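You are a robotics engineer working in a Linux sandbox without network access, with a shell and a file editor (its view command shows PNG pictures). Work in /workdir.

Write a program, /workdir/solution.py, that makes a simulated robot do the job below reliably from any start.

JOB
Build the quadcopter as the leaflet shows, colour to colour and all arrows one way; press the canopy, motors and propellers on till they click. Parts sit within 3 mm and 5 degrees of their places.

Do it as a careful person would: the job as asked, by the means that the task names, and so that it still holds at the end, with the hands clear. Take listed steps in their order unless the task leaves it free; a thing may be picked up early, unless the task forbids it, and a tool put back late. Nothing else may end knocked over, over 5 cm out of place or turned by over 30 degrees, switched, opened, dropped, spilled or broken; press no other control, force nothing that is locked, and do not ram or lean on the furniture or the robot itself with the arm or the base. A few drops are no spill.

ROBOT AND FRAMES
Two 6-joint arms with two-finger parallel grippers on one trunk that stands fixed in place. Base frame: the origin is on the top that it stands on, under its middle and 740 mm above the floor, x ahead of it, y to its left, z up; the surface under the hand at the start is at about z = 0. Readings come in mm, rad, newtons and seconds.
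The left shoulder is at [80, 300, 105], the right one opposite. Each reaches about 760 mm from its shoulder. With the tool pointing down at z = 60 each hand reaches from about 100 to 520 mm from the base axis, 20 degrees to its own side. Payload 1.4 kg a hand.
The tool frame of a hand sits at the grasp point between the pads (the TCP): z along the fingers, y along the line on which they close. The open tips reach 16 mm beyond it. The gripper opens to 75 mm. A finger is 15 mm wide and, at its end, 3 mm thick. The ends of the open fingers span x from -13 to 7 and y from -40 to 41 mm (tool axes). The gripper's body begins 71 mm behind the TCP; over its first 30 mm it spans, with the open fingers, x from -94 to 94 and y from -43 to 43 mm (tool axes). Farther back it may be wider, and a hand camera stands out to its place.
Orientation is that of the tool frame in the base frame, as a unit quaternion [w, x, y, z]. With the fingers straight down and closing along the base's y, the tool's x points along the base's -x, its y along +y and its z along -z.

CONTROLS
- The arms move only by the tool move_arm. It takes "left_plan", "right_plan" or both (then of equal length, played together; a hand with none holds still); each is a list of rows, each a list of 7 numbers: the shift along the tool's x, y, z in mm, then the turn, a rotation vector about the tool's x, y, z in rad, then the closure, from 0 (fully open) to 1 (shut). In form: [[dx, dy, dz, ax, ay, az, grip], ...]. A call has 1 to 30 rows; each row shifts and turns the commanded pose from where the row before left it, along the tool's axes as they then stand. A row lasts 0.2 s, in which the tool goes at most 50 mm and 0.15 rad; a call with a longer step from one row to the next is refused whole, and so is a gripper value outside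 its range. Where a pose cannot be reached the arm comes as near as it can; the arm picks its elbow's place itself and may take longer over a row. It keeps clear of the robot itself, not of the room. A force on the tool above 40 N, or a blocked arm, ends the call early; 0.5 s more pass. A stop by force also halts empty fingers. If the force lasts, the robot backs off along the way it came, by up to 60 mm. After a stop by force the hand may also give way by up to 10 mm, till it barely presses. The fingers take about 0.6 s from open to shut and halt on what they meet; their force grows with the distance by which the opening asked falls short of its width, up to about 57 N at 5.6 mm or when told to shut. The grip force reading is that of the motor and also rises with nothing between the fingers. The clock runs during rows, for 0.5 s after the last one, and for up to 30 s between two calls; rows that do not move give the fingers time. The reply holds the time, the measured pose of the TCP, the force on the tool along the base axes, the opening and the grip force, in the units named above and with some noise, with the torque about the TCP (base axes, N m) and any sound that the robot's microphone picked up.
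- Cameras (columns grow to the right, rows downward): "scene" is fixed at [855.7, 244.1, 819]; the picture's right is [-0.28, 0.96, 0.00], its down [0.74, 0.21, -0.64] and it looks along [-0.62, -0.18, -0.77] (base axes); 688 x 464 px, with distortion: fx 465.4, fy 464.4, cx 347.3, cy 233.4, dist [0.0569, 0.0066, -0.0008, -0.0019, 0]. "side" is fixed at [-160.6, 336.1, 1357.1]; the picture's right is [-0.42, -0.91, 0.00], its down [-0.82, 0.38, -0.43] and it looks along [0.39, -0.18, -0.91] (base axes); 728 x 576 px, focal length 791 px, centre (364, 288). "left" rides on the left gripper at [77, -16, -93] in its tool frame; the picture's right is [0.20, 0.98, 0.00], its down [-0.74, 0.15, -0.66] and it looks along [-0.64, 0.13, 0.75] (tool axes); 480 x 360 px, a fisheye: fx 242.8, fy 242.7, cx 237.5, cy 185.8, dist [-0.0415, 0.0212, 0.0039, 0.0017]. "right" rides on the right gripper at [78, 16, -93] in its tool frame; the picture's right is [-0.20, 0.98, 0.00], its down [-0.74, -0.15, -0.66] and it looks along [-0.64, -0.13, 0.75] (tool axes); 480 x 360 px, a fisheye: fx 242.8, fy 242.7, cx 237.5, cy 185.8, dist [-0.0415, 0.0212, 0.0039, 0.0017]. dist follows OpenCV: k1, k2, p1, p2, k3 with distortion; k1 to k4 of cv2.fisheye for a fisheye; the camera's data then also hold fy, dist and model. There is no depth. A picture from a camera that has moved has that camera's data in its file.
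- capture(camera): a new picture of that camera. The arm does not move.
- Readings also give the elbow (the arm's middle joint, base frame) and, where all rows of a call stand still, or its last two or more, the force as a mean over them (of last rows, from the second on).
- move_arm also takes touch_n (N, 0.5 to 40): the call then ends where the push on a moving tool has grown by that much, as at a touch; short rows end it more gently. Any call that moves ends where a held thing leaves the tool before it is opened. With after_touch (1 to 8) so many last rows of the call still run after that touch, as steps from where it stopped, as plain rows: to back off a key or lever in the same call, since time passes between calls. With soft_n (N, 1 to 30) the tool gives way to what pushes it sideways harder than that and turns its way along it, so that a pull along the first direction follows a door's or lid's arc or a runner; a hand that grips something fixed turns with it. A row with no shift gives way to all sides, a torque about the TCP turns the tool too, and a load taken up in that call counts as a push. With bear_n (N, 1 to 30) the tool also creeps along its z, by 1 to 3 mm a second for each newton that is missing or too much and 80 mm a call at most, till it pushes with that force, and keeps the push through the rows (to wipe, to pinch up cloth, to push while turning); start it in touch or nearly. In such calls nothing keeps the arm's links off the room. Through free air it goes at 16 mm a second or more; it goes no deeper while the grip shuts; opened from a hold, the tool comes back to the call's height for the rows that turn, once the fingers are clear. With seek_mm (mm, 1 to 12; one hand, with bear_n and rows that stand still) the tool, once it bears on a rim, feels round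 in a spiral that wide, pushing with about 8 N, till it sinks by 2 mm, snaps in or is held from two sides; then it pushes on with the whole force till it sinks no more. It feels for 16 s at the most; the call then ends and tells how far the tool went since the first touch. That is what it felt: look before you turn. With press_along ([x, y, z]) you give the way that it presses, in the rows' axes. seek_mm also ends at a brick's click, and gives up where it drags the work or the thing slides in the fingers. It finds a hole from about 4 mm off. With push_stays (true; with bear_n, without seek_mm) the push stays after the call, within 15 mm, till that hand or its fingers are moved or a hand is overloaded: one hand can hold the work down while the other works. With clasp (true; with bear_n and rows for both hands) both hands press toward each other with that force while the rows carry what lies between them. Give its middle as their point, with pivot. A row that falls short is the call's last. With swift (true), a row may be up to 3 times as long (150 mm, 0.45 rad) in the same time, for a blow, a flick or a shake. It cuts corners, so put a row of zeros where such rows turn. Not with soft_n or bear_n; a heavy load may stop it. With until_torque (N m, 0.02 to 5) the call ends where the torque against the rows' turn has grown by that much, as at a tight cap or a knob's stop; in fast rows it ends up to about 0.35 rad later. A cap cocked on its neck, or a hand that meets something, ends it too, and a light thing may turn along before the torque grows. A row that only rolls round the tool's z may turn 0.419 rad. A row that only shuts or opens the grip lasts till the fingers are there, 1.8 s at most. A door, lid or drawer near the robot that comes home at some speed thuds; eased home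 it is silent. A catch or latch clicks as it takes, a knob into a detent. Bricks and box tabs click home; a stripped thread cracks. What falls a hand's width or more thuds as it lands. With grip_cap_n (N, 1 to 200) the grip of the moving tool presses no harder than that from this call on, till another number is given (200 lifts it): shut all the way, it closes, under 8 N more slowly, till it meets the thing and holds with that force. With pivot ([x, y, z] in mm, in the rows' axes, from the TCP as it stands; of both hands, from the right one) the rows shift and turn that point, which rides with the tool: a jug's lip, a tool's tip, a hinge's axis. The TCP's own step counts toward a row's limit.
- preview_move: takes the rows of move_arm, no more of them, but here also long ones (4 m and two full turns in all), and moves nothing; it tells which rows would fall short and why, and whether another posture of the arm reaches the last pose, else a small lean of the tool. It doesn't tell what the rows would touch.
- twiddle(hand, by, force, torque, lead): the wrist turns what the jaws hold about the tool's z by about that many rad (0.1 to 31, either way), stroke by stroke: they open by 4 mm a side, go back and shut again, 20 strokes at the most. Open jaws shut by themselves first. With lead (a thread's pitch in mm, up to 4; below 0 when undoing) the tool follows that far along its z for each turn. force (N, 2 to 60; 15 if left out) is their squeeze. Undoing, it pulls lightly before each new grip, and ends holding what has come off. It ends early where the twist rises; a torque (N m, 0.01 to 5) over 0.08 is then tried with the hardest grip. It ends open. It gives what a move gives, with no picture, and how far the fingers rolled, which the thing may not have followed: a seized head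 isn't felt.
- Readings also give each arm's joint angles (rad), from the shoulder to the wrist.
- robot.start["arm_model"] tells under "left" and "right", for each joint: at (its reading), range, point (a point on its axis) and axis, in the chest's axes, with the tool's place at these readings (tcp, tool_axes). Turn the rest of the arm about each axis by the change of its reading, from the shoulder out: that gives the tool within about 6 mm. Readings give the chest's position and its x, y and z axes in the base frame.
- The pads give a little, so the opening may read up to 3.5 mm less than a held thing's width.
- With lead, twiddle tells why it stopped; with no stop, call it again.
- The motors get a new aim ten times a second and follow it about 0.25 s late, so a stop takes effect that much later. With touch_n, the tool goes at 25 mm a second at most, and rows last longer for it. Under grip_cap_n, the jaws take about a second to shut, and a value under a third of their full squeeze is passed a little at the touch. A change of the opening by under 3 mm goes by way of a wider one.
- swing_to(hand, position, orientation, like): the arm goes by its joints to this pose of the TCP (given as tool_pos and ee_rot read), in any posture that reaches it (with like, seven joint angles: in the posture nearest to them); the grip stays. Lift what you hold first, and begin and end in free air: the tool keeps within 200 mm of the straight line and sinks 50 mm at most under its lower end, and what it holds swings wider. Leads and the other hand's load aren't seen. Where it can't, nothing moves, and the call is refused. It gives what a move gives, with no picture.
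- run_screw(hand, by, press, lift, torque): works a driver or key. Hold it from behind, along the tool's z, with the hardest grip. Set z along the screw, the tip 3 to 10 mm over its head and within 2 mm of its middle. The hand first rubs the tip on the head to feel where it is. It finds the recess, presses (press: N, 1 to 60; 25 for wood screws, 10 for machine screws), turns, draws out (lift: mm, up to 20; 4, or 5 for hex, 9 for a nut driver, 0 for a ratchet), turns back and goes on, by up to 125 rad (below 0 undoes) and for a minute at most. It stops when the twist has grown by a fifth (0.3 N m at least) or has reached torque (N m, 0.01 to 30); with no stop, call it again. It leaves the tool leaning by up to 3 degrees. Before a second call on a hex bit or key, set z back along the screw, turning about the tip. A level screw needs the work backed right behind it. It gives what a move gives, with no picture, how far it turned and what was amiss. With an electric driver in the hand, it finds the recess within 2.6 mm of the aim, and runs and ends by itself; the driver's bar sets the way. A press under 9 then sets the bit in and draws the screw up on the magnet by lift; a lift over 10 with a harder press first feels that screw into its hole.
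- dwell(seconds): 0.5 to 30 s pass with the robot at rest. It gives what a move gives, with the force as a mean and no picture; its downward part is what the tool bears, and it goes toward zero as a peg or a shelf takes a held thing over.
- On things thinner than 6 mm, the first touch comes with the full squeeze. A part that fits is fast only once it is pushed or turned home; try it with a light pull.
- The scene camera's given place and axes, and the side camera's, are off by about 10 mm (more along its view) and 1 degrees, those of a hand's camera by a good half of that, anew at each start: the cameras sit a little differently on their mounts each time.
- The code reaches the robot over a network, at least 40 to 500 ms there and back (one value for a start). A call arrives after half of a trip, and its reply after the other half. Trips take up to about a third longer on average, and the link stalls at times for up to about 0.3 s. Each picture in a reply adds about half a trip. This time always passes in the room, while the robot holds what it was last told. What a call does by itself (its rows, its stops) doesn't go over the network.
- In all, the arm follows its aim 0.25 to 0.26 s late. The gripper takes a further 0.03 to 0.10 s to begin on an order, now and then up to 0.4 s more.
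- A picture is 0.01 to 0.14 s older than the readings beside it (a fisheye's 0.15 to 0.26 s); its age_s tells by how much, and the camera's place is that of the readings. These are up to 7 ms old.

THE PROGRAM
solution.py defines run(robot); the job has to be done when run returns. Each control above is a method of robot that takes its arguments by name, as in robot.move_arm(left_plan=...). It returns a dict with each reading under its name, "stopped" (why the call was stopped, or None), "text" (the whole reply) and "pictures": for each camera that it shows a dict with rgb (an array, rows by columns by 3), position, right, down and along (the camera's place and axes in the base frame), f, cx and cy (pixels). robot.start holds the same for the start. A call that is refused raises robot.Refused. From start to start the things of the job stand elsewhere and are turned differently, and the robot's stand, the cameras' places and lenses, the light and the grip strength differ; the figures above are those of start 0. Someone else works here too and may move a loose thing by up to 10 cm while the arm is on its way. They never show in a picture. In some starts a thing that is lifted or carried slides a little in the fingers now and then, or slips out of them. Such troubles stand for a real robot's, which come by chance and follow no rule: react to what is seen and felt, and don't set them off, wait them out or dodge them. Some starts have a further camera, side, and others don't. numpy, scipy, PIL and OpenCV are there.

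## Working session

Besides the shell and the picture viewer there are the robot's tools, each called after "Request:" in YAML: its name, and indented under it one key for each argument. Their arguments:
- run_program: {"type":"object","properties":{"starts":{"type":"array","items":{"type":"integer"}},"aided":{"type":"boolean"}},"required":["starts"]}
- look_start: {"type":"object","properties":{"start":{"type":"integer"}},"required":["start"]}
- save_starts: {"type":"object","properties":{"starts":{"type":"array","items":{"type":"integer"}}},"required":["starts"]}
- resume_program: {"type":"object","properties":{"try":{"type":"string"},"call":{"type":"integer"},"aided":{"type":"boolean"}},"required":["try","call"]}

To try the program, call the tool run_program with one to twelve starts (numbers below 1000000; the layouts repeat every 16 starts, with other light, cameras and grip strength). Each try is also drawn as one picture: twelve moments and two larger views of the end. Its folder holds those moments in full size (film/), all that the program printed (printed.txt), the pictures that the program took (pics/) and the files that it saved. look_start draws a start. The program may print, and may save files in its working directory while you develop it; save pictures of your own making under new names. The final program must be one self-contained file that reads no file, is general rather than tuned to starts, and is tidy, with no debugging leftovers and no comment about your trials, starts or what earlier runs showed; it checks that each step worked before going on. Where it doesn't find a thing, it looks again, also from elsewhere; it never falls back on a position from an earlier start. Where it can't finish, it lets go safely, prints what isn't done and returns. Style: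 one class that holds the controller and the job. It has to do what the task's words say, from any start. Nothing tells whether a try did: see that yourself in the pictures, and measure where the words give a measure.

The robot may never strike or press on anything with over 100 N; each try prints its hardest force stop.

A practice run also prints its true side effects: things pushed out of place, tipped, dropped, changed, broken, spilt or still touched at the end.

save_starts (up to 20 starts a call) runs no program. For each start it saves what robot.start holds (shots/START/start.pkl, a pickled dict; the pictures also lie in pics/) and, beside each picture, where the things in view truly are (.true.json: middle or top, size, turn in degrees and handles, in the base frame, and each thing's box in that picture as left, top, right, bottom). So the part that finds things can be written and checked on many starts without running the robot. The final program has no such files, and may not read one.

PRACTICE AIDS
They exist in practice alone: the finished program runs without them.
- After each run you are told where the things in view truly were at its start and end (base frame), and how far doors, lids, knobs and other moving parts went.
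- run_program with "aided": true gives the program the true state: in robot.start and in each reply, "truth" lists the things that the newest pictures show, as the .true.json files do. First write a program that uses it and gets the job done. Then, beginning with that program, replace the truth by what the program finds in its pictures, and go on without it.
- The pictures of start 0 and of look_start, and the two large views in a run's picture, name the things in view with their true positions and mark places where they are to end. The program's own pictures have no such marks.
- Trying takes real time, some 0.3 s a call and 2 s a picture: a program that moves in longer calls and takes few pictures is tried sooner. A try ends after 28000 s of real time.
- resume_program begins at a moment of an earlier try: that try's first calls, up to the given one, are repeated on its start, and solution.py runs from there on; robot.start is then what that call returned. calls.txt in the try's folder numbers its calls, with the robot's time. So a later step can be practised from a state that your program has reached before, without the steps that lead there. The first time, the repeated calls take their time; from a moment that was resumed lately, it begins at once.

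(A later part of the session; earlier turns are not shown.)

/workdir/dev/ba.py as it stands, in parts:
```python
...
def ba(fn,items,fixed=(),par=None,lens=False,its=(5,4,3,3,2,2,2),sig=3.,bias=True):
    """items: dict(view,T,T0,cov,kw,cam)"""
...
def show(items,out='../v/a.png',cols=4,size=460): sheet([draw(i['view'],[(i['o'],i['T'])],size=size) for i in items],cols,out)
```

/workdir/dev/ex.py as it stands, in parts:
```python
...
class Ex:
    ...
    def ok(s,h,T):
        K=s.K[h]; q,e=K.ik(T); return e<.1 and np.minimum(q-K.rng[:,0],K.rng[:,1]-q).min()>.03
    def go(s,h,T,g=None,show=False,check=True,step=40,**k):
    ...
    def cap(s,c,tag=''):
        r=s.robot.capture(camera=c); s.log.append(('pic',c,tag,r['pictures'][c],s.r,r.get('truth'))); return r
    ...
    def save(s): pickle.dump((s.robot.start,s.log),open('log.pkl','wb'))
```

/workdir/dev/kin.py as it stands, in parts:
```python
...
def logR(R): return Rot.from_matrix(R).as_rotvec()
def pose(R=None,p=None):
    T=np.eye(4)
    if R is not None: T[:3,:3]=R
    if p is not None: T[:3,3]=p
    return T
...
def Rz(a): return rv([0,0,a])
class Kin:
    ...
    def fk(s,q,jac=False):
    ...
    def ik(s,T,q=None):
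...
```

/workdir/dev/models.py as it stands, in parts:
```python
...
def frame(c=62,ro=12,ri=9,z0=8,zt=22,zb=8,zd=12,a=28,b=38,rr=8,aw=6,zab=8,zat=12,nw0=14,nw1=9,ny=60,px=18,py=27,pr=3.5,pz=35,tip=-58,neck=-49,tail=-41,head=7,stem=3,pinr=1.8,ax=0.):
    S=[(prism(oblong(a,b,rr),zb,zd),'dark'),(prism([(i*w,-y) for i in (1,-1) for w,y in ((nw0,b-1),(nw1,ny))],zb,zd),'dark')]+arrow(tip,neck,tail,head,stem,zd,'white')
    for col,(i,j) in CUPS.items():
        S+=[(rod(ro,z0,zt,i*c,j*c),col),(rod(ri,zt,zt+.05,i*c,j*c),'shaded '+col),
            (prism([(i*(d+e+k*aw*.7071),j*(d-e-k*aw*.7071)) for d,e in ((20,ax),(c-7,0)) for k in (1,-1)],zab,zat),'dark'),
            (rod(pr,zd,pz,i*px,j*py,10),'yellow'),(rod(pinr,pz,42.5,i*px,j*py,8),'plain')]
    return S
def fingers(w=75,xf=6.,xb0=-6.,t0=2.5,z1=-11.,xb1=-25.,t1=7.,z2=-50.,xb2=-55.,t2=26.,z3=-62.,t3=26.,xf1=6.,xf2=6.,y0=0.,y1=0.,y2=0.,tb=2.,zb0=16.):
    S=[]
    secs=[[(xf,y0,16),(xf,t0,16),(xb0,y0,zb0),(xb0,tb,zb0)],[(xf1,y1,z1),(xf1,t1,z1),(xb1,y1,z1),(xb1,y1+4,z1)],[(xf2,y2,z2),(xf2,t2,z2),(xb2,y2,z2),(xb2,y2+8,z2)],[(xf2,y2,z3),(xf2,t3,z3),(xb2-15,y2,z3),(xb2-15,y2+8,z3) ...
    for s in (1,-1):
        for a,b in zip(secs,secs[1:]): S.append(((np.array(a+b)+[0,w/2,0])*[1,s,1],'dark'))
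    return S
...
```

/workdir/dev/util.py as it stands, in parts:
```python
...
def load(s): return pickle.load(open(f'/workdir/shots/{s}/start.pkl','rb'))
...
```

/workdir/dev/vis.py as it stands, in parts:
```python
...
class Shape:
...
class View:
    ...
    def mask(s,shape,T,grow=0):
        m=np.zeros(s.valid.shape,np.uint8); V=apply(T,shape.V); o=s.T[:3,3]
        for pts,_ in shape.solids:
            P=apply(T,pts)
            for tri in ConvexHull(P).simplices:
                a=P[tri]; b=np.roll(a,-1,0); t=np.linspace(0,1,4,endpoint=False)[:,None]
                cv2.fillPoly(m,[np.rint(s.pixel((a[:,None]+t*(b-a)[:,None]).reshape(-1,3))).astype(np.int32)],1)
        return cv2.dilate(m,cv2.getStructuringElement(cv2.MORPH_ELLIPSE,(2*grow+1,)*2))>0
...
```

View /workdir/v/a.png

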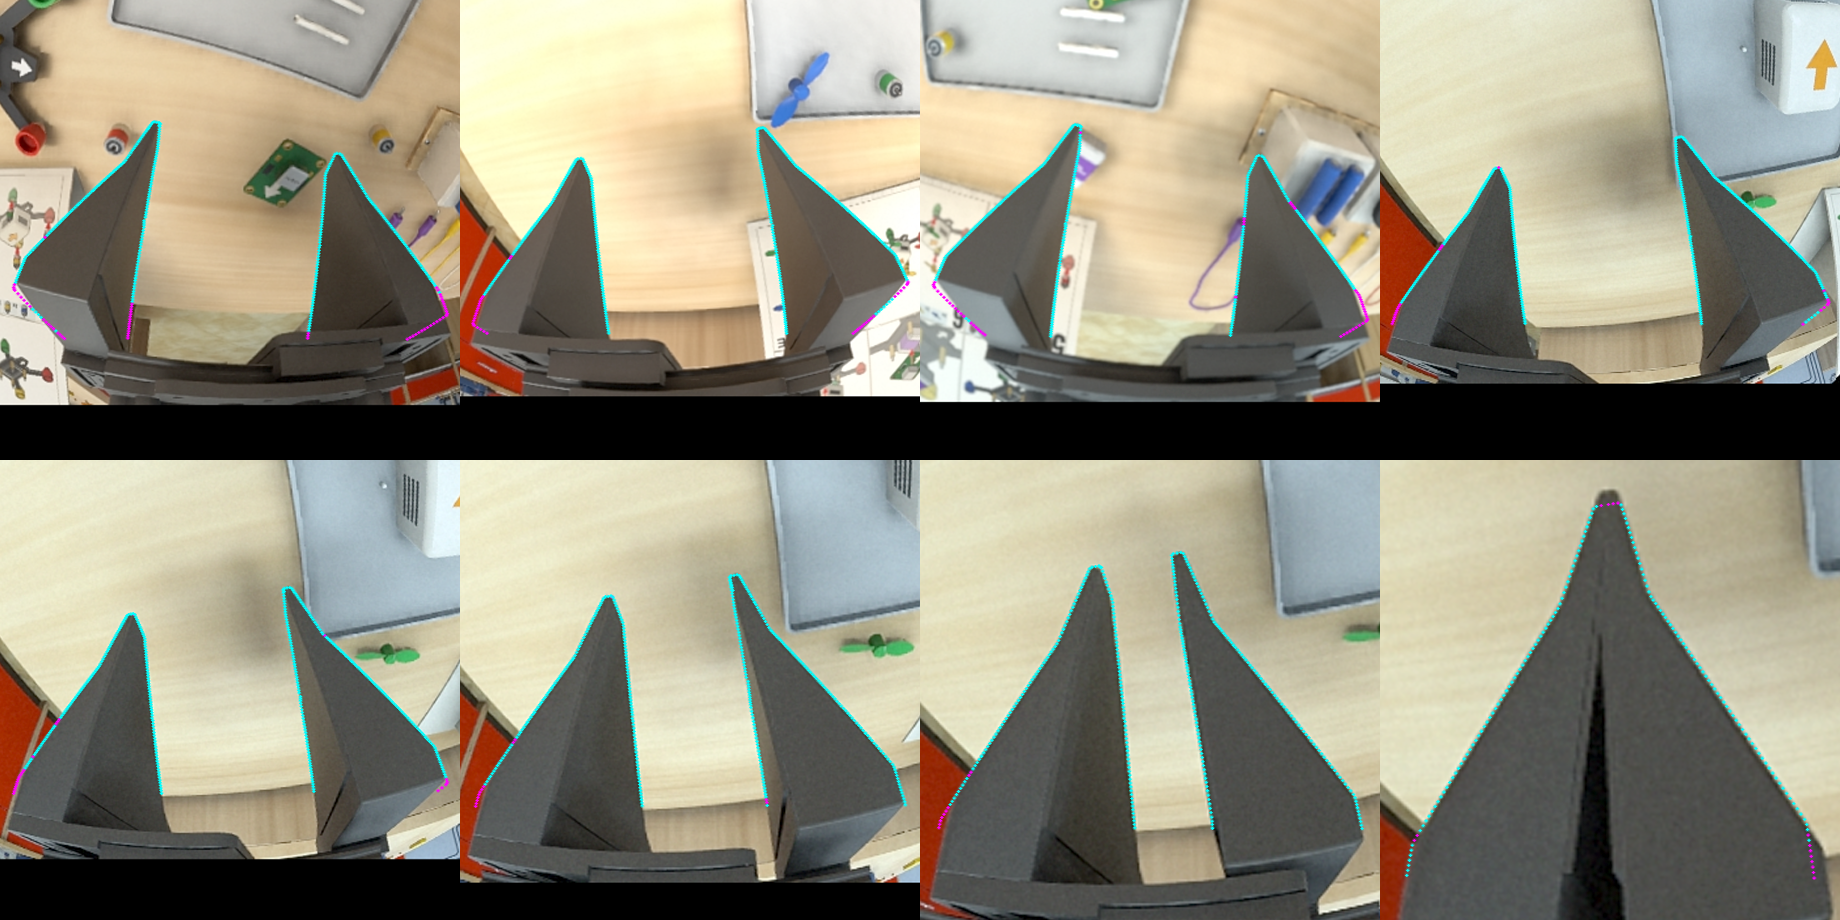

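```bash
cd /workdir/dev; cat >> ba.py <<'E'
class Run:
    def __init__(s,name):
        s.st,s.log=pickle.load(open(f'../runs/{name}/log.pkl','rb')); s.pics=[l for l in s.log if l[0]=='pic']; s.name=name
        s.FP=pickle.load(open('fing.pkl','rb')); s.mount={}; s.masks={}; s.K={}; s.nom={}
        for h in ('left','right'):
            s.K[h]=Kin(s.st['arm_model'][h],np.array([0,0,105.]))
            v=View(s.st['pictures'][h]); v.T=inv(s.K[h].T0)@v.T; s.nom[h]=v.T
            T,_,sc,o=fit(v,Shape(fingers(74.9,**s.FP)),np.eye(4),np.diag([8,8,8,.012,.012,.012])**2,search=30,reaches=(12,8,5,3,2),depths=range(-20,21,5),step=4); s.mount[h]=inv(T)@v.T
    def view(s,l):
        h=l[1]; v=View(l[3]); v.tool=v.T@inv(s.nom[h]); v.T=v.tool@s.mount[h]; w=round(l[4][h+'_gripper_width'])
        if (h,w) not in s.masks: s.masks[h,w]=v.mask(Shape(fingers(w,**s.FP)),v.tool,3)
        v.clear=v.valid&~s.masks[h,w]; v.h=h
        v.q=s.K[h].ik(v.tool,np.array(l[4][h+'_joint angles'])[[0,1,3,4,5,6]])[0]; return v
    def true(s,l,name):
        t=[t for t in list(l[5] or [])+s.st['truth'] if t['name']==name][0]
        return pose(Rz(np.radians(t['yaw'])),[*t['centre'][:2],t['foot_top_z'][0]])
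E
cat > f3.py <<'E'
from ba import *
R=Run('003_start8'); items=[]; cov=np.diag([10,10,10,.06,.06,.06])**2; F=Shape(frame())
for l in R.pics:
    if l[2]!='frame': continue
    v=R.view(l); T0=R.true(l,'quadcopter frame')
    T,_,sc,o=fit(v,F,T0,cov,search=30,reaches=(10,6,4,3),depths=(-10,0,10),step=4)
    items.append(dict(view=v,T=T,T0=T0,cov=cov,kw={},cam=l[1]))
P=ba(frame,items,fixed=('c','pinr'))
for i in items: print(gap(i['T'],i['T0'])*D,round(i['sc'],2),i['view'].q)
P=ba(frame,items,fixed=('c','pinr'),par=P,lens=True,its=(2,2,2))
show(items[1:18:3],cols=3,size=620)
pickle.dump(P,open('frame.pkl','wb'))
E
python3 f3.py
```

```text
frame med res 0.205 score [0.75 0.83 0.8  0.7  0.76 0.81 0.83 0.79 0.84 0.86 0.76 0.81 0.75 0.78 0.78 0.83 0.81 0.85]
ro=12.16(0.01), ri=9.12(0.01), z0=11.85(0.09), zt=24.83(0.09), zb=11.57(0.10), zd=16.76(0.09), a=30.11(0.02), b=40.14(0.02), rr=7.74(0.09), aw=6.63(0.01), zab=11.70(0.09), zat=16.51(0.09), nw0=15.10(0.05), nw1=9.06(0.04), ny=62.15(0.03), px=18.51(0.02), py=28.03(0.02), pr=3.30(0.02), pz=36.44(0.11), tip=-58.94(0.07), neck=-49.18(0.03), tail=-41.06(0.04), head=7.50(0.06), stem=2.68(0.02), ax=-0.02(0.01)
bias {'left': np.float64(0.41), 'right': np.float64(0.27)}
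[-0.75  0.28 -0.27  0.32  0.16  2.47] 0.75 [0.66 0.81 0.88 1.44 1.56 0.66]
[1.15 4.81 0.22 1.46 0.07 2.6 ] 0.83 [ 0.89  0.84  0.86  1.46  1.57 -0.67]
[ 0.07  7.49 -0.43  1.86  0.7   2.64] 0.8 [ 0.98  0.59  1.27  1.29  1.57 -1.36]
[-1.73 -0.38  0.28  0.61  0.41  2.2 ] 0.7 [0.57 0.61 1.25 1.3  1.57 1.34]
[ 2.88  2.72  0.13  0.76 -0.31  2.55] 0.76 [0.77 0.62 1.15 1.03 1.57 0.  ]
[ 2.14  3.83  0.44  0.34 -0.5   2.33] 0.81 [ 0.77  0.19  1.62  0.9   1.57 -0.  ]
[-2.71  2.03  0.18  0.69  0.17  2.22] 0.83 [0.42 0.41 1.55 1.21 1.23 1.45]
[-1.42  4.56  0.31  1.01 -0.02  2.58] 0.79 [0.77 0.46 1.48 1.22 1.56 0.  ]
[-1.56  2.53 -0.26  0.43  0.27  2.13] 0.84 [0.69 0.38 1.71 1.07 1.56 0.68]
[-2.38  6.77  0.26  1.45  0.25  2.55] 0.86 [ 0.87  0.36  1.74  1.06  1.57 -0.86]
[ 4.84 -7.88  1.54 -1.31  0.06 -2.53] 0.76 [ 1.01  0.68  1.1   1.35  1.56 -1.33]
[-0.44  0.73  0.24  0.23  0.47 -2.03] 0.81 [0.62 0.68 1.14 1.34 1.57 1.4 ]
[ 6.9  -1.09  0.93 -0.02 -1.36 -1.91] 0.75 [0.81 0.71 1.   1.09 1.59 0.04]
[ 6.04 -2.51  1.    0.19 -1.17 -1.72] 0.78 [0.82 0.27 1.53 0.92 1.59 0.03]
[-1.54 -2.05 -0.41 -0.29 -0.19 -2.11] 0.78 [0.49 0.46 1.49 1.2  1.23 1.52]
[ 0.98 -4.47  1.33 -0.56 -0.64 -2.51] 0.83 [0.82 0.53 1.37 1.26 1.56 0.04]
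[ 0.04 -2.98  0.19  0.11 -0.36 -2.09] 0.81 [0.75 0.45 1.61 1.1  1.57 0.74]
[ 0.18 -7.18  2.34 -1.08 -0.37 -2.55] 0.85 [ 0.92  0.43  1.64  1.09  1.57 -0.82]
frame med res 0.201 score [0.75 0.83 0.81 0.71 0.76 0.81 0.82 0.78 0.84 0.86 0.77 0.81 0.74 0.77 0.79 0.82 0.79 0.84]
ro=12.16(0.01), ri=9.12(0.01), z0=11.45(0.11), zt=24.45(0.10), zb=11.31(0.10), zd=16.47(0.09), a=30.11(0.02), b=40.10(0.02), rr=7.73(0.09), aw=6.60(0.01), zab=11.41(0.10), zat=16.11(0.10), nw0=15.09(0.05), nw1=9.04(0.04), ny=62.09(0.03), px=18.52(0.02), py=28.03(0.02), pr=3.33(0.02), pz=36.35(0.11), tip=-59.00(0.07), neck=-49.13(0.03), tail=-41.02(0.04), head=7.60(0.06), stem=2.71(0.02), ax=0.00(0.01)
bias {'left': np.float64(0.34), 'right': np.float64(0.21)}
left [243.09 242.99] [240.28 189.77] -0.03905827795549625 [0.02 0.39 0.52 0.59 0.08]
right [243.54 243.44] [237.76 189.36] -0.04001441460625742 [0.02 0.32 0.39 0.49 0.06]
```

View /workdir/v/a.png

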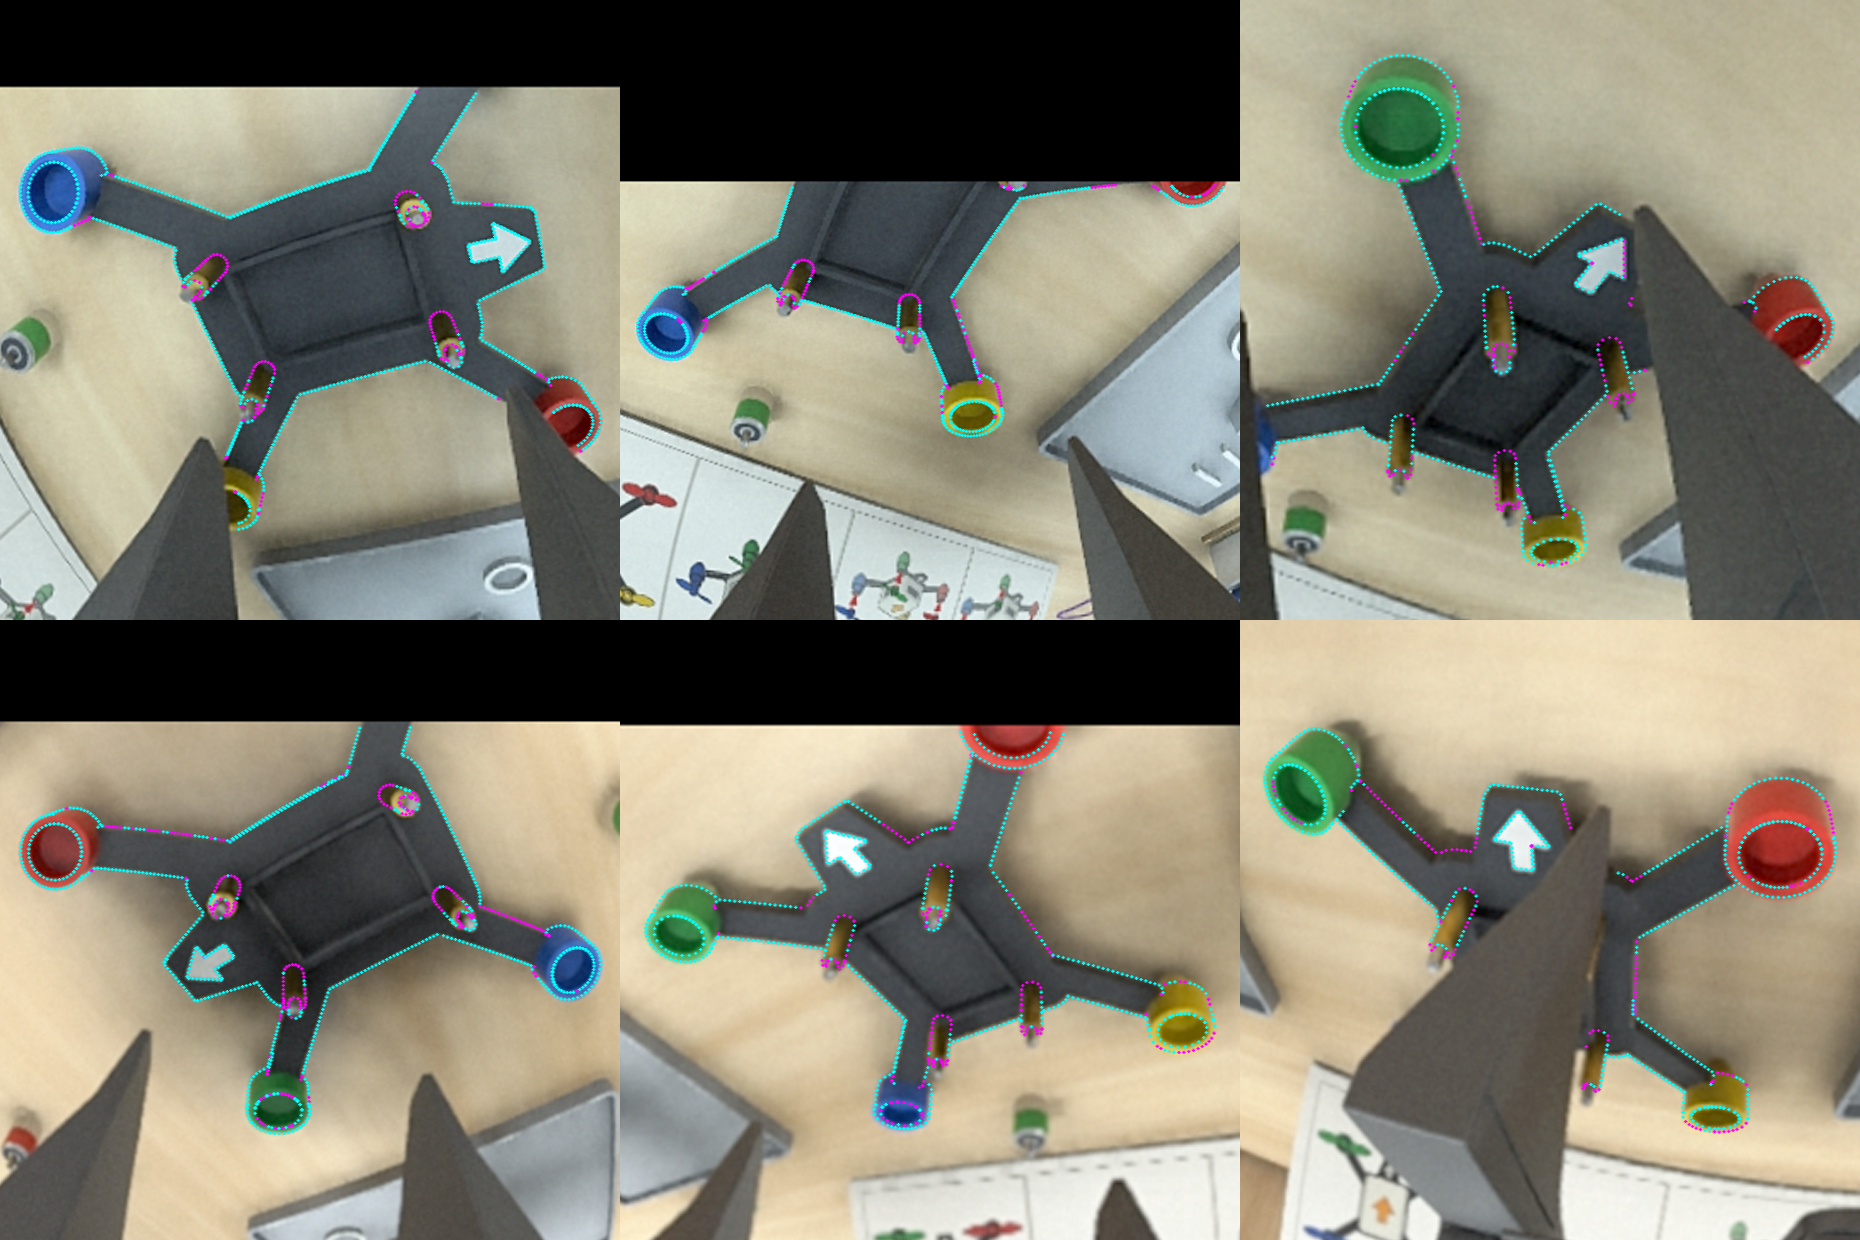

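```bash
cd /workdir/dev; cat >> ex.py <<'E'
    def goq(s,h,q,g=None,**k):
        K=s.K[h]; q0=K.ik(s.cmd[h],np.array(s.r[h+'_joint angles'])[[0,1,3,4,5,6]])[0]
        if g is not None: s.g[h]=g
        for n in range(1,31):
            Ts=[s.cmd[h]]+[K.fk(q0+(q-q0)*(i+1)/n) for i in range(n)]; d=[np.linalg.inv(a)@b for a,b in zip(Ts,Ts[1:])]
            rows=[list(x[:3,3])+list(logR(x[:3,:3]))+[s.g[h]] for x in d]
            if max(np.linalg.norm(r[:3]) for r in rows)<45 and max(np.linalg.norm(r[3:6]) for r in rows)<.145: break
        if k.pop('check',True):
            if min(T[2,3] for T in Ts)<68: return None
            p=s.robot.preview_move(**{h+'_plan':rows})
            if 'short' in p['text'] and 'row ' in p['text']: print(p['text'][:200]); return None
        s.r=s.robot.move_arm(**{h+'_plan':rows},**k); s.cmd[h]=Ts[-1]; s.log.append(('move',h,Ts[-1],s.r)); return s.r
E
cat > e3.py <<'E'
def run(robot):
    E=Ex(robot); rng=np.random.default_rng(1); tr={t['name']:t for t in robot.start['truth']}
    try:
        for h in ('right','left'):
            K=E.K[h]; p=robot.start['pictures'][h]; C=np.linalg.inv(K.T0)@pose(np.array([p['right'],p['down'],p['along']]).T,p['position'])
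            for name,cnt in (('quadcopter frame',20),('canopy',6)):
                c=np.array(tr[name]['centre']); d=c[:2]-K.pt[0,:2]; az=np.degrees(np.arctan2(d[1],d[0])); qs=[]
                if name=='canopy' and np.linalg.norm(d)>440: continue
                while len(qs)<cnt:
                    T=P(*(c[:2]+rng.uniform(-120,120,2)),rng.uniform(75,150 if cnt>6 else 100),az,rng.uniform(-10,35),rng.uniform(-25,25)); T[:3,:3]=T[:3,:3]@Rz(rng.uniform(-1.9,1.9))
                    x=(np.linalg.inv(T@C)@np.r_[c,1])[:3]
                    if x[2]<0 or abs(x[0]/x[2])>.4 or not -.45<x[1]/x[2]<.1 or T[0,3]>440 or T[0,3]<130: continue
                    if E.ok(h,T): qs.append(K.ik(T)[0])
                for i,q in enumerate(sorted(qs,key=lambda q:q[5]+rng.uniform(-.6,.6))):
                    if E.goq(h,q,[0,.8,.4,.6,.85][i%5]):
                        E.r=robot.dwell(seconds=.5); r=E.cap(h,name); tr.update({t['name']:t for t in r['truth']})
            E.goq(h,K.at,0)
        h='right'; K=E.K[h]
        T=P(200,-420,60,-40); r=robot.swing_to(hand=h,position=list(T[:3,3]),orientation=list(np.roll(Rot.from_matrix(T[:3,:3]).as_quat(),1))); E.cmd[h]=T; E.r=r;E.log.append(('move',h,T,r))
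        for z in (30,20,15,10,5,0,-5,-10,0,10,20,40): E.go(h,P(200,-420,z,-40),1,check=False)
        E.go(h,P(200,-420,0,-40),1,check=False,touch_n=4,show=True)
        E.go(h,P(200,-420,0,-40),1,check=False)
        E.go(h,P(200,-420,0,-40),1,check=False,bear_n=15,show=True)
        E.go(h,P(200,-420,0,-40),1,check=False)
        E.go(h,P(200,-420,40,-40),1,check=False)
    finally: E.save()
E
cat kin.py ex.py e3.py > ../solution.py
```

```text
(no output)
```

Request:
run_program:
  starts: [4,10,11]
  aided: true

```text
start 4: the program ran to its end; ended at 215 s after 206 calls; force stops 0; side effects: none; picture: runs/004_start4/film.png
truly, at the start (base frame, mm): quadcopter frame middle [312.0, -16.0, 22.0], turned -77.0 degrees; flight battery middle [507.0, 237.0, 9.0], turned -77.0 degrees; flight board middle [360.0, 167.0, 14.0], turned 78.0 degrees; canopy middle [390.0, -255.0, 26.0], turned -90.0 degrees; red motor middle [177.0, -99.0, 15.0], turned 19.0 degrees; green motor middle [423.0, -180.0, 19.0], turned -176.0 degrees; yellow motor middle [190.0, 178.0, 15.0], turned 27.0 degrees; blue motor middle [194.0, 51.0, 15.0], turned -76.0 degrees; red propeller middle [435.0, -16.0, 8.0], turned -95.0 degrees; green propeller middle [213.0, -362.0, 8.0], turned -55.0 degrees; yellow propeller middle [257.0, 323.0, 8.0], turned 7.0 degrees; blue propeller middle [465.0, -172.0, 8.0], turned -82.0 degrees; second quadcopter tray middle [330.0, -255.0, 6.0], turned -90.0 degrees; first quadcopter tray middle [330.0, 195.0, 6.0], turned -90.0 degrees; purple plug middle [536.0, 401.0, 7.0], turned 90.0 degrees; yellow plug middle [538.0, 517.0, 7.0], turned 90.0 degrees
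truly, at the end (base frame, mm): quadcopter frame middle [312.0, -16.0, 22.0], turned -77.0 degrees; flight battery middle [507.0, 237.0, 9.0], turned -77.0 degrees; flight board middle [360.0, 167.0, 14.0], turned 78.0 degrees; canopy middle [390.0, -255.0, 26.0], turned -90.0 degrees; red motor middle [177.0, -99.0, 15.0], turned 19.0 degrees; green motor middle [423.0, -180.0, 19.0], turned -176.0 degrees; yellow motor middle [190.0, 178.0, 15.0], turned 27.0 degrees; blue motor middle [194.0, 51.0, 15.0], turned -76.0 degrees; red propeller middle [435.0, -16.0, 8.0], turned -95.0 degrees; green propeller middle [213.0, -362.0, 8.0], turned -55.0 degrees; yellow propeller middle [257.0, 323.0, 8.0], turned 7.0 degrees; blue propeller middle [465.0, -172.0, 8.0], turned -82.0 degrees; first quadcopter tray middle [330.0, 195.0, 6.0], turned -90.0 degrees; purple plug middle [536.0, 401.0, 7.0], turned 90.0 degrees; second quadcopter tray middle [330.0, -255.0, 6.0], turned -90.0 degrees; yellow plug middle [538.0, 517.0, 7.0], turned 90.0 degrees
 15.0] None
right t 207.0 err [ 1.6 -1.1  5.6] [-0.25 -0.03 -0.24] [2.0, -1.4, 5.1] None
right t 208.0 err [-0.4  0.7 -3. ] [ 0.26  0.39 -0.24] [1.2, 0.5, -2.4] None
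right t 209.1 err [-0.8  1.  -3.9] [ 0.12  0.32 -0.24] [-0.7, 0.0, -2.7] None
right t 210.6 err [-0.4  1.1 32.7] [ 0.16  0.43 -0.13] [-0.5, 0.3, -1.0] stopped in row 1 (right hand): the force on the tool changed by as much as was asked; the commanded pose now lies on the row's line, as far along as the tool got
time_s: 210.6
left_tool_pos: [393.8, 294.8, 122.0]
left_ee_rot: [-0.005, -0.003, 1.0, 0.0]
left_force: [0.2, -0.6, -0.6]
left_wrist_torque: [-0.03, 0.0, -0.03]
left_gripper_width: 74.8
left_grip_force: 0.1
left_joint angles: [0.014, 0.422, 0.0, 1.325, 1.405, 1.571, 0.019]
left_elbow: [187.9, 297.8, 345.8]
right_tool_pos: [199.6, -418.9, 32.7]
right_ee_rot: [-0.004, 0.343, 0.939, 0.0]
right_force: [-0.5, 0.3, -1.0]
right_wrist_torque: [0.0, -0.03, -0.04]
right_gripper_width: 0.0
right_grip_force: 35.3
right_joint angles: [-0.703, -0.093, 0.0, 2.29, 0.951, 1.574, -0.003]
right_elbow: [56.9, -297.0, 367.9]
right joints allow a turn about the tool's z of: [2.269, -2.269]
chest position: [0.1, 0.0, 104.9]
chest axes: [[1.0, 0.0, 0.0], [0.0, 1.0, 0.0], [0.0, 0.0, 1.0]]
stopped in row 1 (right hand): the force on the tool changed by as much as was asked; the commanded pose now lies on the row's line, as far along as the tool got
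right t 211.6 err [-0.5  0.8 32.7] [ 0.16  0.43 -0.24] [-0.1, 0.4, -1.2] None
right t 212.7 err [ 1.5 -0.8 30.9] [-0.4  -0.1  -0.13] [0.3, -0.3, 2.3] None
time_s: 212.7
left_tool_pos: [393.8, 294.8, 122.0]
left_ee_rot: [-0.005, -0.003, 1.0, 0.0]
left_force: [-0.3, -0.1, -0.7]
left_wrist_torque: [0.0, -0.03, 0.01]
left_gripper_width: 74.8
left_grip_force: 0.2
left_joint angles: [0.014, 0.422, 0.0, 1.325, 1.405, 1.571, 0.019]
left_elbow: [187.9, 297.8, 345.8]
right_tool_pos: [201.5, -420.8, 30.9]
right_ee_rot: [0.002, 0.343, 0.939, -0.003]
right_force: [0.3, -0.3, 2.3]
right_wrist_torque: [0.06, 0.09, 0.0]
right_gripper_width: 0.0
right_grip_force: 35.3
right_joint angles: [-0.703, -0.093, 0.0, 2.295, 0.934, 1.573, -0.003]
right_elbow: [56.9, -297.0, 367.9]
right joints allow a turn about the tool's z of: [2.269, -2.269]
chest position: [0.1, 0.0, 104.9]
chest axes: [[1.0, 0.0, 0.0], [0.0, 1.0, 0.0], [0.0, 0.0, 1.0]]
right t 213.7 err [ 1.5 -1.  30.9] [-0.4  -0.1  -0.13] [0.6, -0.5, 1.0] None
right t 214.7 err [ 0.4  1.  24.7] [ 0.16  0.43 -0.13] [-0.4, -0.4, -3.8] None

start 10: the program ran to its end; ended at 158 s after 206 calls; force stops 0; side effects: none; picture: runs/004_start10/film.png
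truly, at the start (base frame, mm): quadcopter frame middle [235.0, -24.0, 22.0], turned 91.0 degrees; flight battery middle [457.0, 305.0, 9.0], turned 5.0 degrees; flight board middle [424.0, -2.0, 7.0], turned -15.0 degrees; canopy middle [390.0, -255.0, 26.0], turned -90.0 degrees; red motor middle [144.0, 148.0, 15.0], turned 103.0 degrees; green motor middle [268.0, -231.0, 19.0], turned 31.0 degrees; yellow motor middle [256.0, 341.0, 15.0], turned -113.0 degrees; blue motor middle [398.0, -149.0, 15.0], turned 133.0 degrees; red propeller middle [292.0, 270.0, 12.0], turned 107.0 degrees; green propeller middle [402.0, -85.0, 8.0], turned -143.0 degrees; yellow propeller middle [357.0, 278.0, 12.0], turned -1.0 degrees; blue propeller middle [374.0, -334.0, 12.0], turned 28.0 degrees; second quadcopter tray middle [330.0, -255.0, 6.0], turned -90.0 degrees; first quadcopter tray middle [330.0, 195.0, 6.0], turned -90.0 degrees; purple plug middle [536.0, 401.0, 7.0], turned 90.0 degrees; quadcopter leaflet middle [627.0, -136.0, 133.0], turned -85.0 degrees
truly, at the end (base frame, mm): quadcopter frame middle [235.0, -24.0, 22.0], turned 91.0 degrees; flight battery middle [457.0, 305.0, 9.0], turned 5.0 degrees; flight board middle [424.0, -2.0, 7.0], turned -15.0 degrees; canopy middle [390.0, -255.0, 26.0], turned -90.0 degrees; red motor middle [144.0, 148.0, 15.0], turned 103.0 degrees; green motor middle [268.0, -231.0, 19.0], turned 31.0 degrees; yellow motor middle [256.0, 341.0, 15.0], turned -113.0 degrees; blue motor middle [398.0, -149.0, 15.0], turned 133.0 degrees; red propeller middle [292.0, 270.0, 12.0], turned 107.0 degrees; green propeller middle [402.0, -85.0, 8.0], turned -143.0 degrees; yellow propeller middle [357.0, 278.0, 12.0],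 turned -1.0 degrees; blue propeller middle [374.0, -334.0, 12.0], turned 28.0 degrees; first quadcopter tray middle [330.0, 195.0, 6.0], turned -90.0 degrees; purple plug middle [536.0, 401.0, 7.0], turned 90.0 degrees; second quadcopter tray middle [330.0, -255.0, 6.0], turned -90.0 degrees; purple lead middle [648.0, 430.0, 3.0]
.0, 16.0] None
right t 151.6 err [-0.4 -1.6  6.6] [-0.36  0.01  0.48] [1.7, 0.2, 7.6] None
right t 152.3 err [-1.2 -1.  -2.6] [-0.18  0.19  0.48] [0.0, 0.9, -2.5] None
right t 153.1 err [-1.8  0.  -5.3] [0.05 0.47 0.48] [0.5, 1.5, -3.2] None
right t 154.6 err [-2.5  0.9 27.4] [-0.14  0.29  0.59] [0.9, -1.5, -1.5] stopped in row 1 (right hand): the force on the tool changed by as much as was asked; the commanded pose now lies on the row's line, as far along as the tool got
time_s: 154.6
left_tool_pos: [401.7, 295.9, 117.7]
left_ee_rot: [0.007, -0.005, 1.0, 0.001]
left_force: [0.8, -0.7, 0.0]
left_wrist_torque: [-0.02, 0.02, -0.01]
left_gripper_width: 74.8
left_grip_force: 0.0
left_joint angles: [0.01, 0.431, 0.0, 1.325, 1.372, 1.573, 0.021]
left_elbow: [190.0, 299.1, 344.9]
right_tool_pos: [197.5, -419.1, 27.4]
right_ee_rot: [-0.002, 0.337, 0.941, -0.002]
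right_force: [0.9, -1.5, -1.5]
right_wrist_torque: [-0.04, -0.04, 0.05]
right_gripper_width: 0.0
right_grip_force: 39.9
right_joint angles: [-0.705, -0.093, 0.0, 2.313, 0.927, 1.576, -0.017]
right_elbow: [57.1, -297.0, 368.0]
right joints allow a turn about the tool's z of: [2.269, -2.094]
chest position: [-0.2, 0.2, 105.2]
chest axes: [[1.0, 0.0, 0.0], [0.0, 1.0, 0.0], [0.0, 0.0, 1.0]]
stopped in row 1 (right hand): the force on the tool changed by as much as was asked; the commanded pose now lies on the row's line, as far along as the tool got
right t 155.3 err [-2.3  0.8 27.4] [-0.03  0.25  0.48] [0.3, 0.6, -1.3] None
right t 156.1 err [-1.3 -0.4 26.6] [-0.36  0.01  0.38] [-1.5, 1.5, 1.3] None
time_s: 156.1
left_tool_pos: [401.6, 295.9, 117.7]
left_ee_rot: [0.007, -0.005, 1.0, 0.001]
left_force: [0.4, -0.8, -0.1]
left_wrist_torque: [0.0, -0.04, 0.02]
left_gripper_width: 74.8
left_grip_force: 0.0
left_joint angles: [0.01, 0.431, 0.0, 1.325, 1.372, 1.573, 0.021]
left_elbow: [190.0, 299.1, 344.9]
right_tool_pos: [198.7, -420.4, 26.6]
right_ee_rot: [0.001, 0.339, 0.941, -0.003]
right_force: [-1.5, 1.5, 1.3]
right_wrist_torque: [-0.01, 0.02, 0.07]
right_gripper_width: 0.0
right_grip_force: 39.8
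right_joint angles: [-0.707, -0.091, 0.0, 2.314, 0.916, 1.576, -0.016]
right_elbow: [57.1, -297.0, 368.0]
right joints allow a turn about the tool's z of: [2.269, -2.094]
chest position: [-0.2, 0.2, 105.2]
chest axes: [[1.0, 0.0, 0.0], [0.0, 1.0, 0.0], [0.0, 0.0, 1.0]]
right t 156.9 err [-1.1 -0.4 26.5] [-0.25 -0.03  0.38] [-0.4, 0.8, 1.4] None
right t 157.6 err [-2.1  1.3 19.9] [0.05 0.47 0.38] [0.3, 0.6, -3.3] None

start 11: the program ran to its end; ended at 209 s after 206 calls; force stops 0; side effects: none; picture: runs/004_start11/film.png
truly, at the start (base frame, mm): quadcopter frame middle [222.0, 92.0, 22.0], turned 88.0 degrees; flight battery middle [73.0, 92.0, 9.0], turned -146.0 degrees; flight board middle [386.0, 434.0, 17.0], turned 160.0 degrees; canopy middle [364.0, 62.0, 22.0], turned 40.0 degrees; red motor middle [166.0, 245.0, 19.0], turned -132.0 degrees; green motor middle [80.0, 36.0, 15.0], turned 85.0 degrees; yellow motor middle [266.0, 386.0, 19.0], turned -40.0 degrees; blue motor middle [257.0, -48.0, 15.0], turned 163.0 degrees; red propeller middle [141.0, 375.0, 7.0], turned 97.0 degrees; green propeller middle [185.0, -173.0, 12.0], turned 172.0 degrees; yellow propeller middle [372.0, 340.0, 12.0], turned 20.0 degrees; blue propeller middle [369.0, -141.0, 12.0], turned 153.0 degrees; first quadcopter tray middle [269.0, 318.0, 6.0], turned -96.0 degrees; second quadcopter tray middle [280.0, -155.0, 6.0], turned -90.0 degrees; purple plug middle [486.0, 501.0, 7.0], turned 90.0 degrees; purple plug middle [486.0, 559.0, 7.0], turned 90.0 degrees
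truly, at the end (base frame, mm): quadcopter frame middle [222.0, 92.0, 22.0], turned 88.0 degrees; flight battery middle [73.0, 92.0, 9.0], turned -146.0 degrees; flight board middle [386.0, 434.0, 17.0], turned 160.0 degrees; canopy middle [430.0, 2.0, 22.0], turned 33.0 degrees; red motor middle [166.0, 245.0, 19.0], turned -132.0 degrees; green motor middle [80.0, 36.0, 15.0], turned 85.0 degrees; yellow motor middle [266.0, 386.0, 19.0], turned -40.0 degrees; blue motor middle [257.0, -48.0, 15.0], turned 163.0 degrees; red propeller middle [141.0, 375.0, 7.0], turned 97.0 degrees; green propeller middle [185.0, -173.0, 12.0], turned 172.0 degrees; yellow propeller middle [372.0, 340.0, 12.0], turned 20.0 degrees; blue propeller middle [369.0, -141.0, 12.0], turned 153.0 degrees; first quadcopter tray middle [269.0, 318.0, 6.0], turned -96.0 degrees; purple plug middle [486.0, 501.0, 7.0], turned 90.0 degrees; second quadcopter tray middle [280.0, -155.0, 6.0], turned -90.0 degrees; purple plug middle [486.0, 559.0, 7.0], turned 90.0 degrees
None
right t 201.7 err [ 0.6 -1.1  6.3] [-0.25 -0.03 -0.24] [2.4, -0.2, 5.6] None
right t 202.6 err [-0.7  0.1 -3. ] [-0.03  0.25 -0.35] [0.0, 0.5, -1.7] None
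right t 203.7 err [-1.9  1.7 -3.8] [ 0.2   0.54 -0.24] [-1.0, 2.0, -2.3] None
right t 205.1 err [-2.   0.6 31.7] [ 0.01  0.36 -0.39] [-1.7, 3.6, -2.0] stopped in row 1 (right hand): the force on the tool changed by as much as was asked; the commanded pose now lies on the row's line, as far along as the tool got
time_s: 205.1
left_tool_pos: [398.7, 296.8, 117.8]
left_ee_rot: [0.003, -0.003, 1.0, 0.0]
left_force: [1.0, 0.5, -0.3]
left_wrist_torque: [0.05, 0.02, 0.0]
left_gripper_width: 75.0
left_grip_force: 0.0
left_joint angles: [0.007, 0.428, 0.0, 1.333, 1.375, 1.571, 0.012]
left_elbow: [188.9, 299.0, 344.9]
right_tool_pos: [198.0, -419.4, 31.7]
right_ee_rot: [-0.003, 0.345, 0.938, -0.001]
right_force: [-1.7, 3.6, -2.0]
right_wrist_torque: [-0.01, 0.02, -0.09]
right_gripper_width: 0.0
right_grip_force: 39.5
right_joint angles: [-0.707, -0.098, 0.0, 2.299, 0.944, 1.574, -0.003]
right_elbow: [56.0, -296.1, 368.2]
right joints allow a turn about the tool's z of: [2.269, -2.269]
chest position: [-0.1, -0.3, 105.0]
chest axes: [[1.0, 0.0, 0.0], [0.0, 1.0, 0.0], [0.0, 0.0, 1.0]]
stopped in row 1 (right hand): the force on the tool changed by as much as was asked; the commanded pose now lies on the row's line, as far along as the tool got
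right t 206.1 err [-1.7  0.9 31.7] [-0.03  0.25 -0.35] [1.3, -0.3, -1.6] None
right t 207.2 err [-0.4 -0.5 30.7] [-0.4  -0.1  -0.24] [0.3, -0.2, 2.0] None
time_s: 207.2
left_tool_pos: [398.7, 296.7, 117.8]
left_ee_rot: [0.003, -0.003, 1.0, -0.001]
left_force: [-0.4, 0.3, -1.2]
left_wrist_torque: [0.04, -0.01, 0.0]
left_gripper_width: 75.0
left_grip_force: 0.2
left_joint angles: [0.009, 0.428, 0.0, 1.333, 1.377, 1.569, 0.012]
left_elbow: [188.9, 299.0, 344.9]
right_tool_pos: [199.6, -420.5, 30.7]
right_ee_rot: [0.002, 0.344, 0.939, -0.003]
right_force: [0.3, -0.2, 2.0]
right_wrist_torque: [0.05, 0.09, -0.03]
right_gripper_width: 0.0
right_grip_force: 39.2
right_joint angles: [-0.707, -0.098, 0.0, 2.302, 0.932, 1.574, -0.003]
right_elbow: [56.0, -296.1, 368.2]
right joints allow a turn about the tool's z of: [2.269, -2.269]
chest position: [-0.1, -0.3, 105.0]
chest axes: [[1.0, 0.0, 0.0], [0.0, 1.0, 0.0], [0.0, 0.0, 1.0]]
right t 208.2 err [-0.4 -0.3 30.7] [-0.4  -0.1  -0.24] [1.0, -0.6, 0.7] None
right t 209.2 err [-0.7  1.1 24.5] [ 0.16  0.43 -0.24] [-2.6, 1.7, -3.5] None
```

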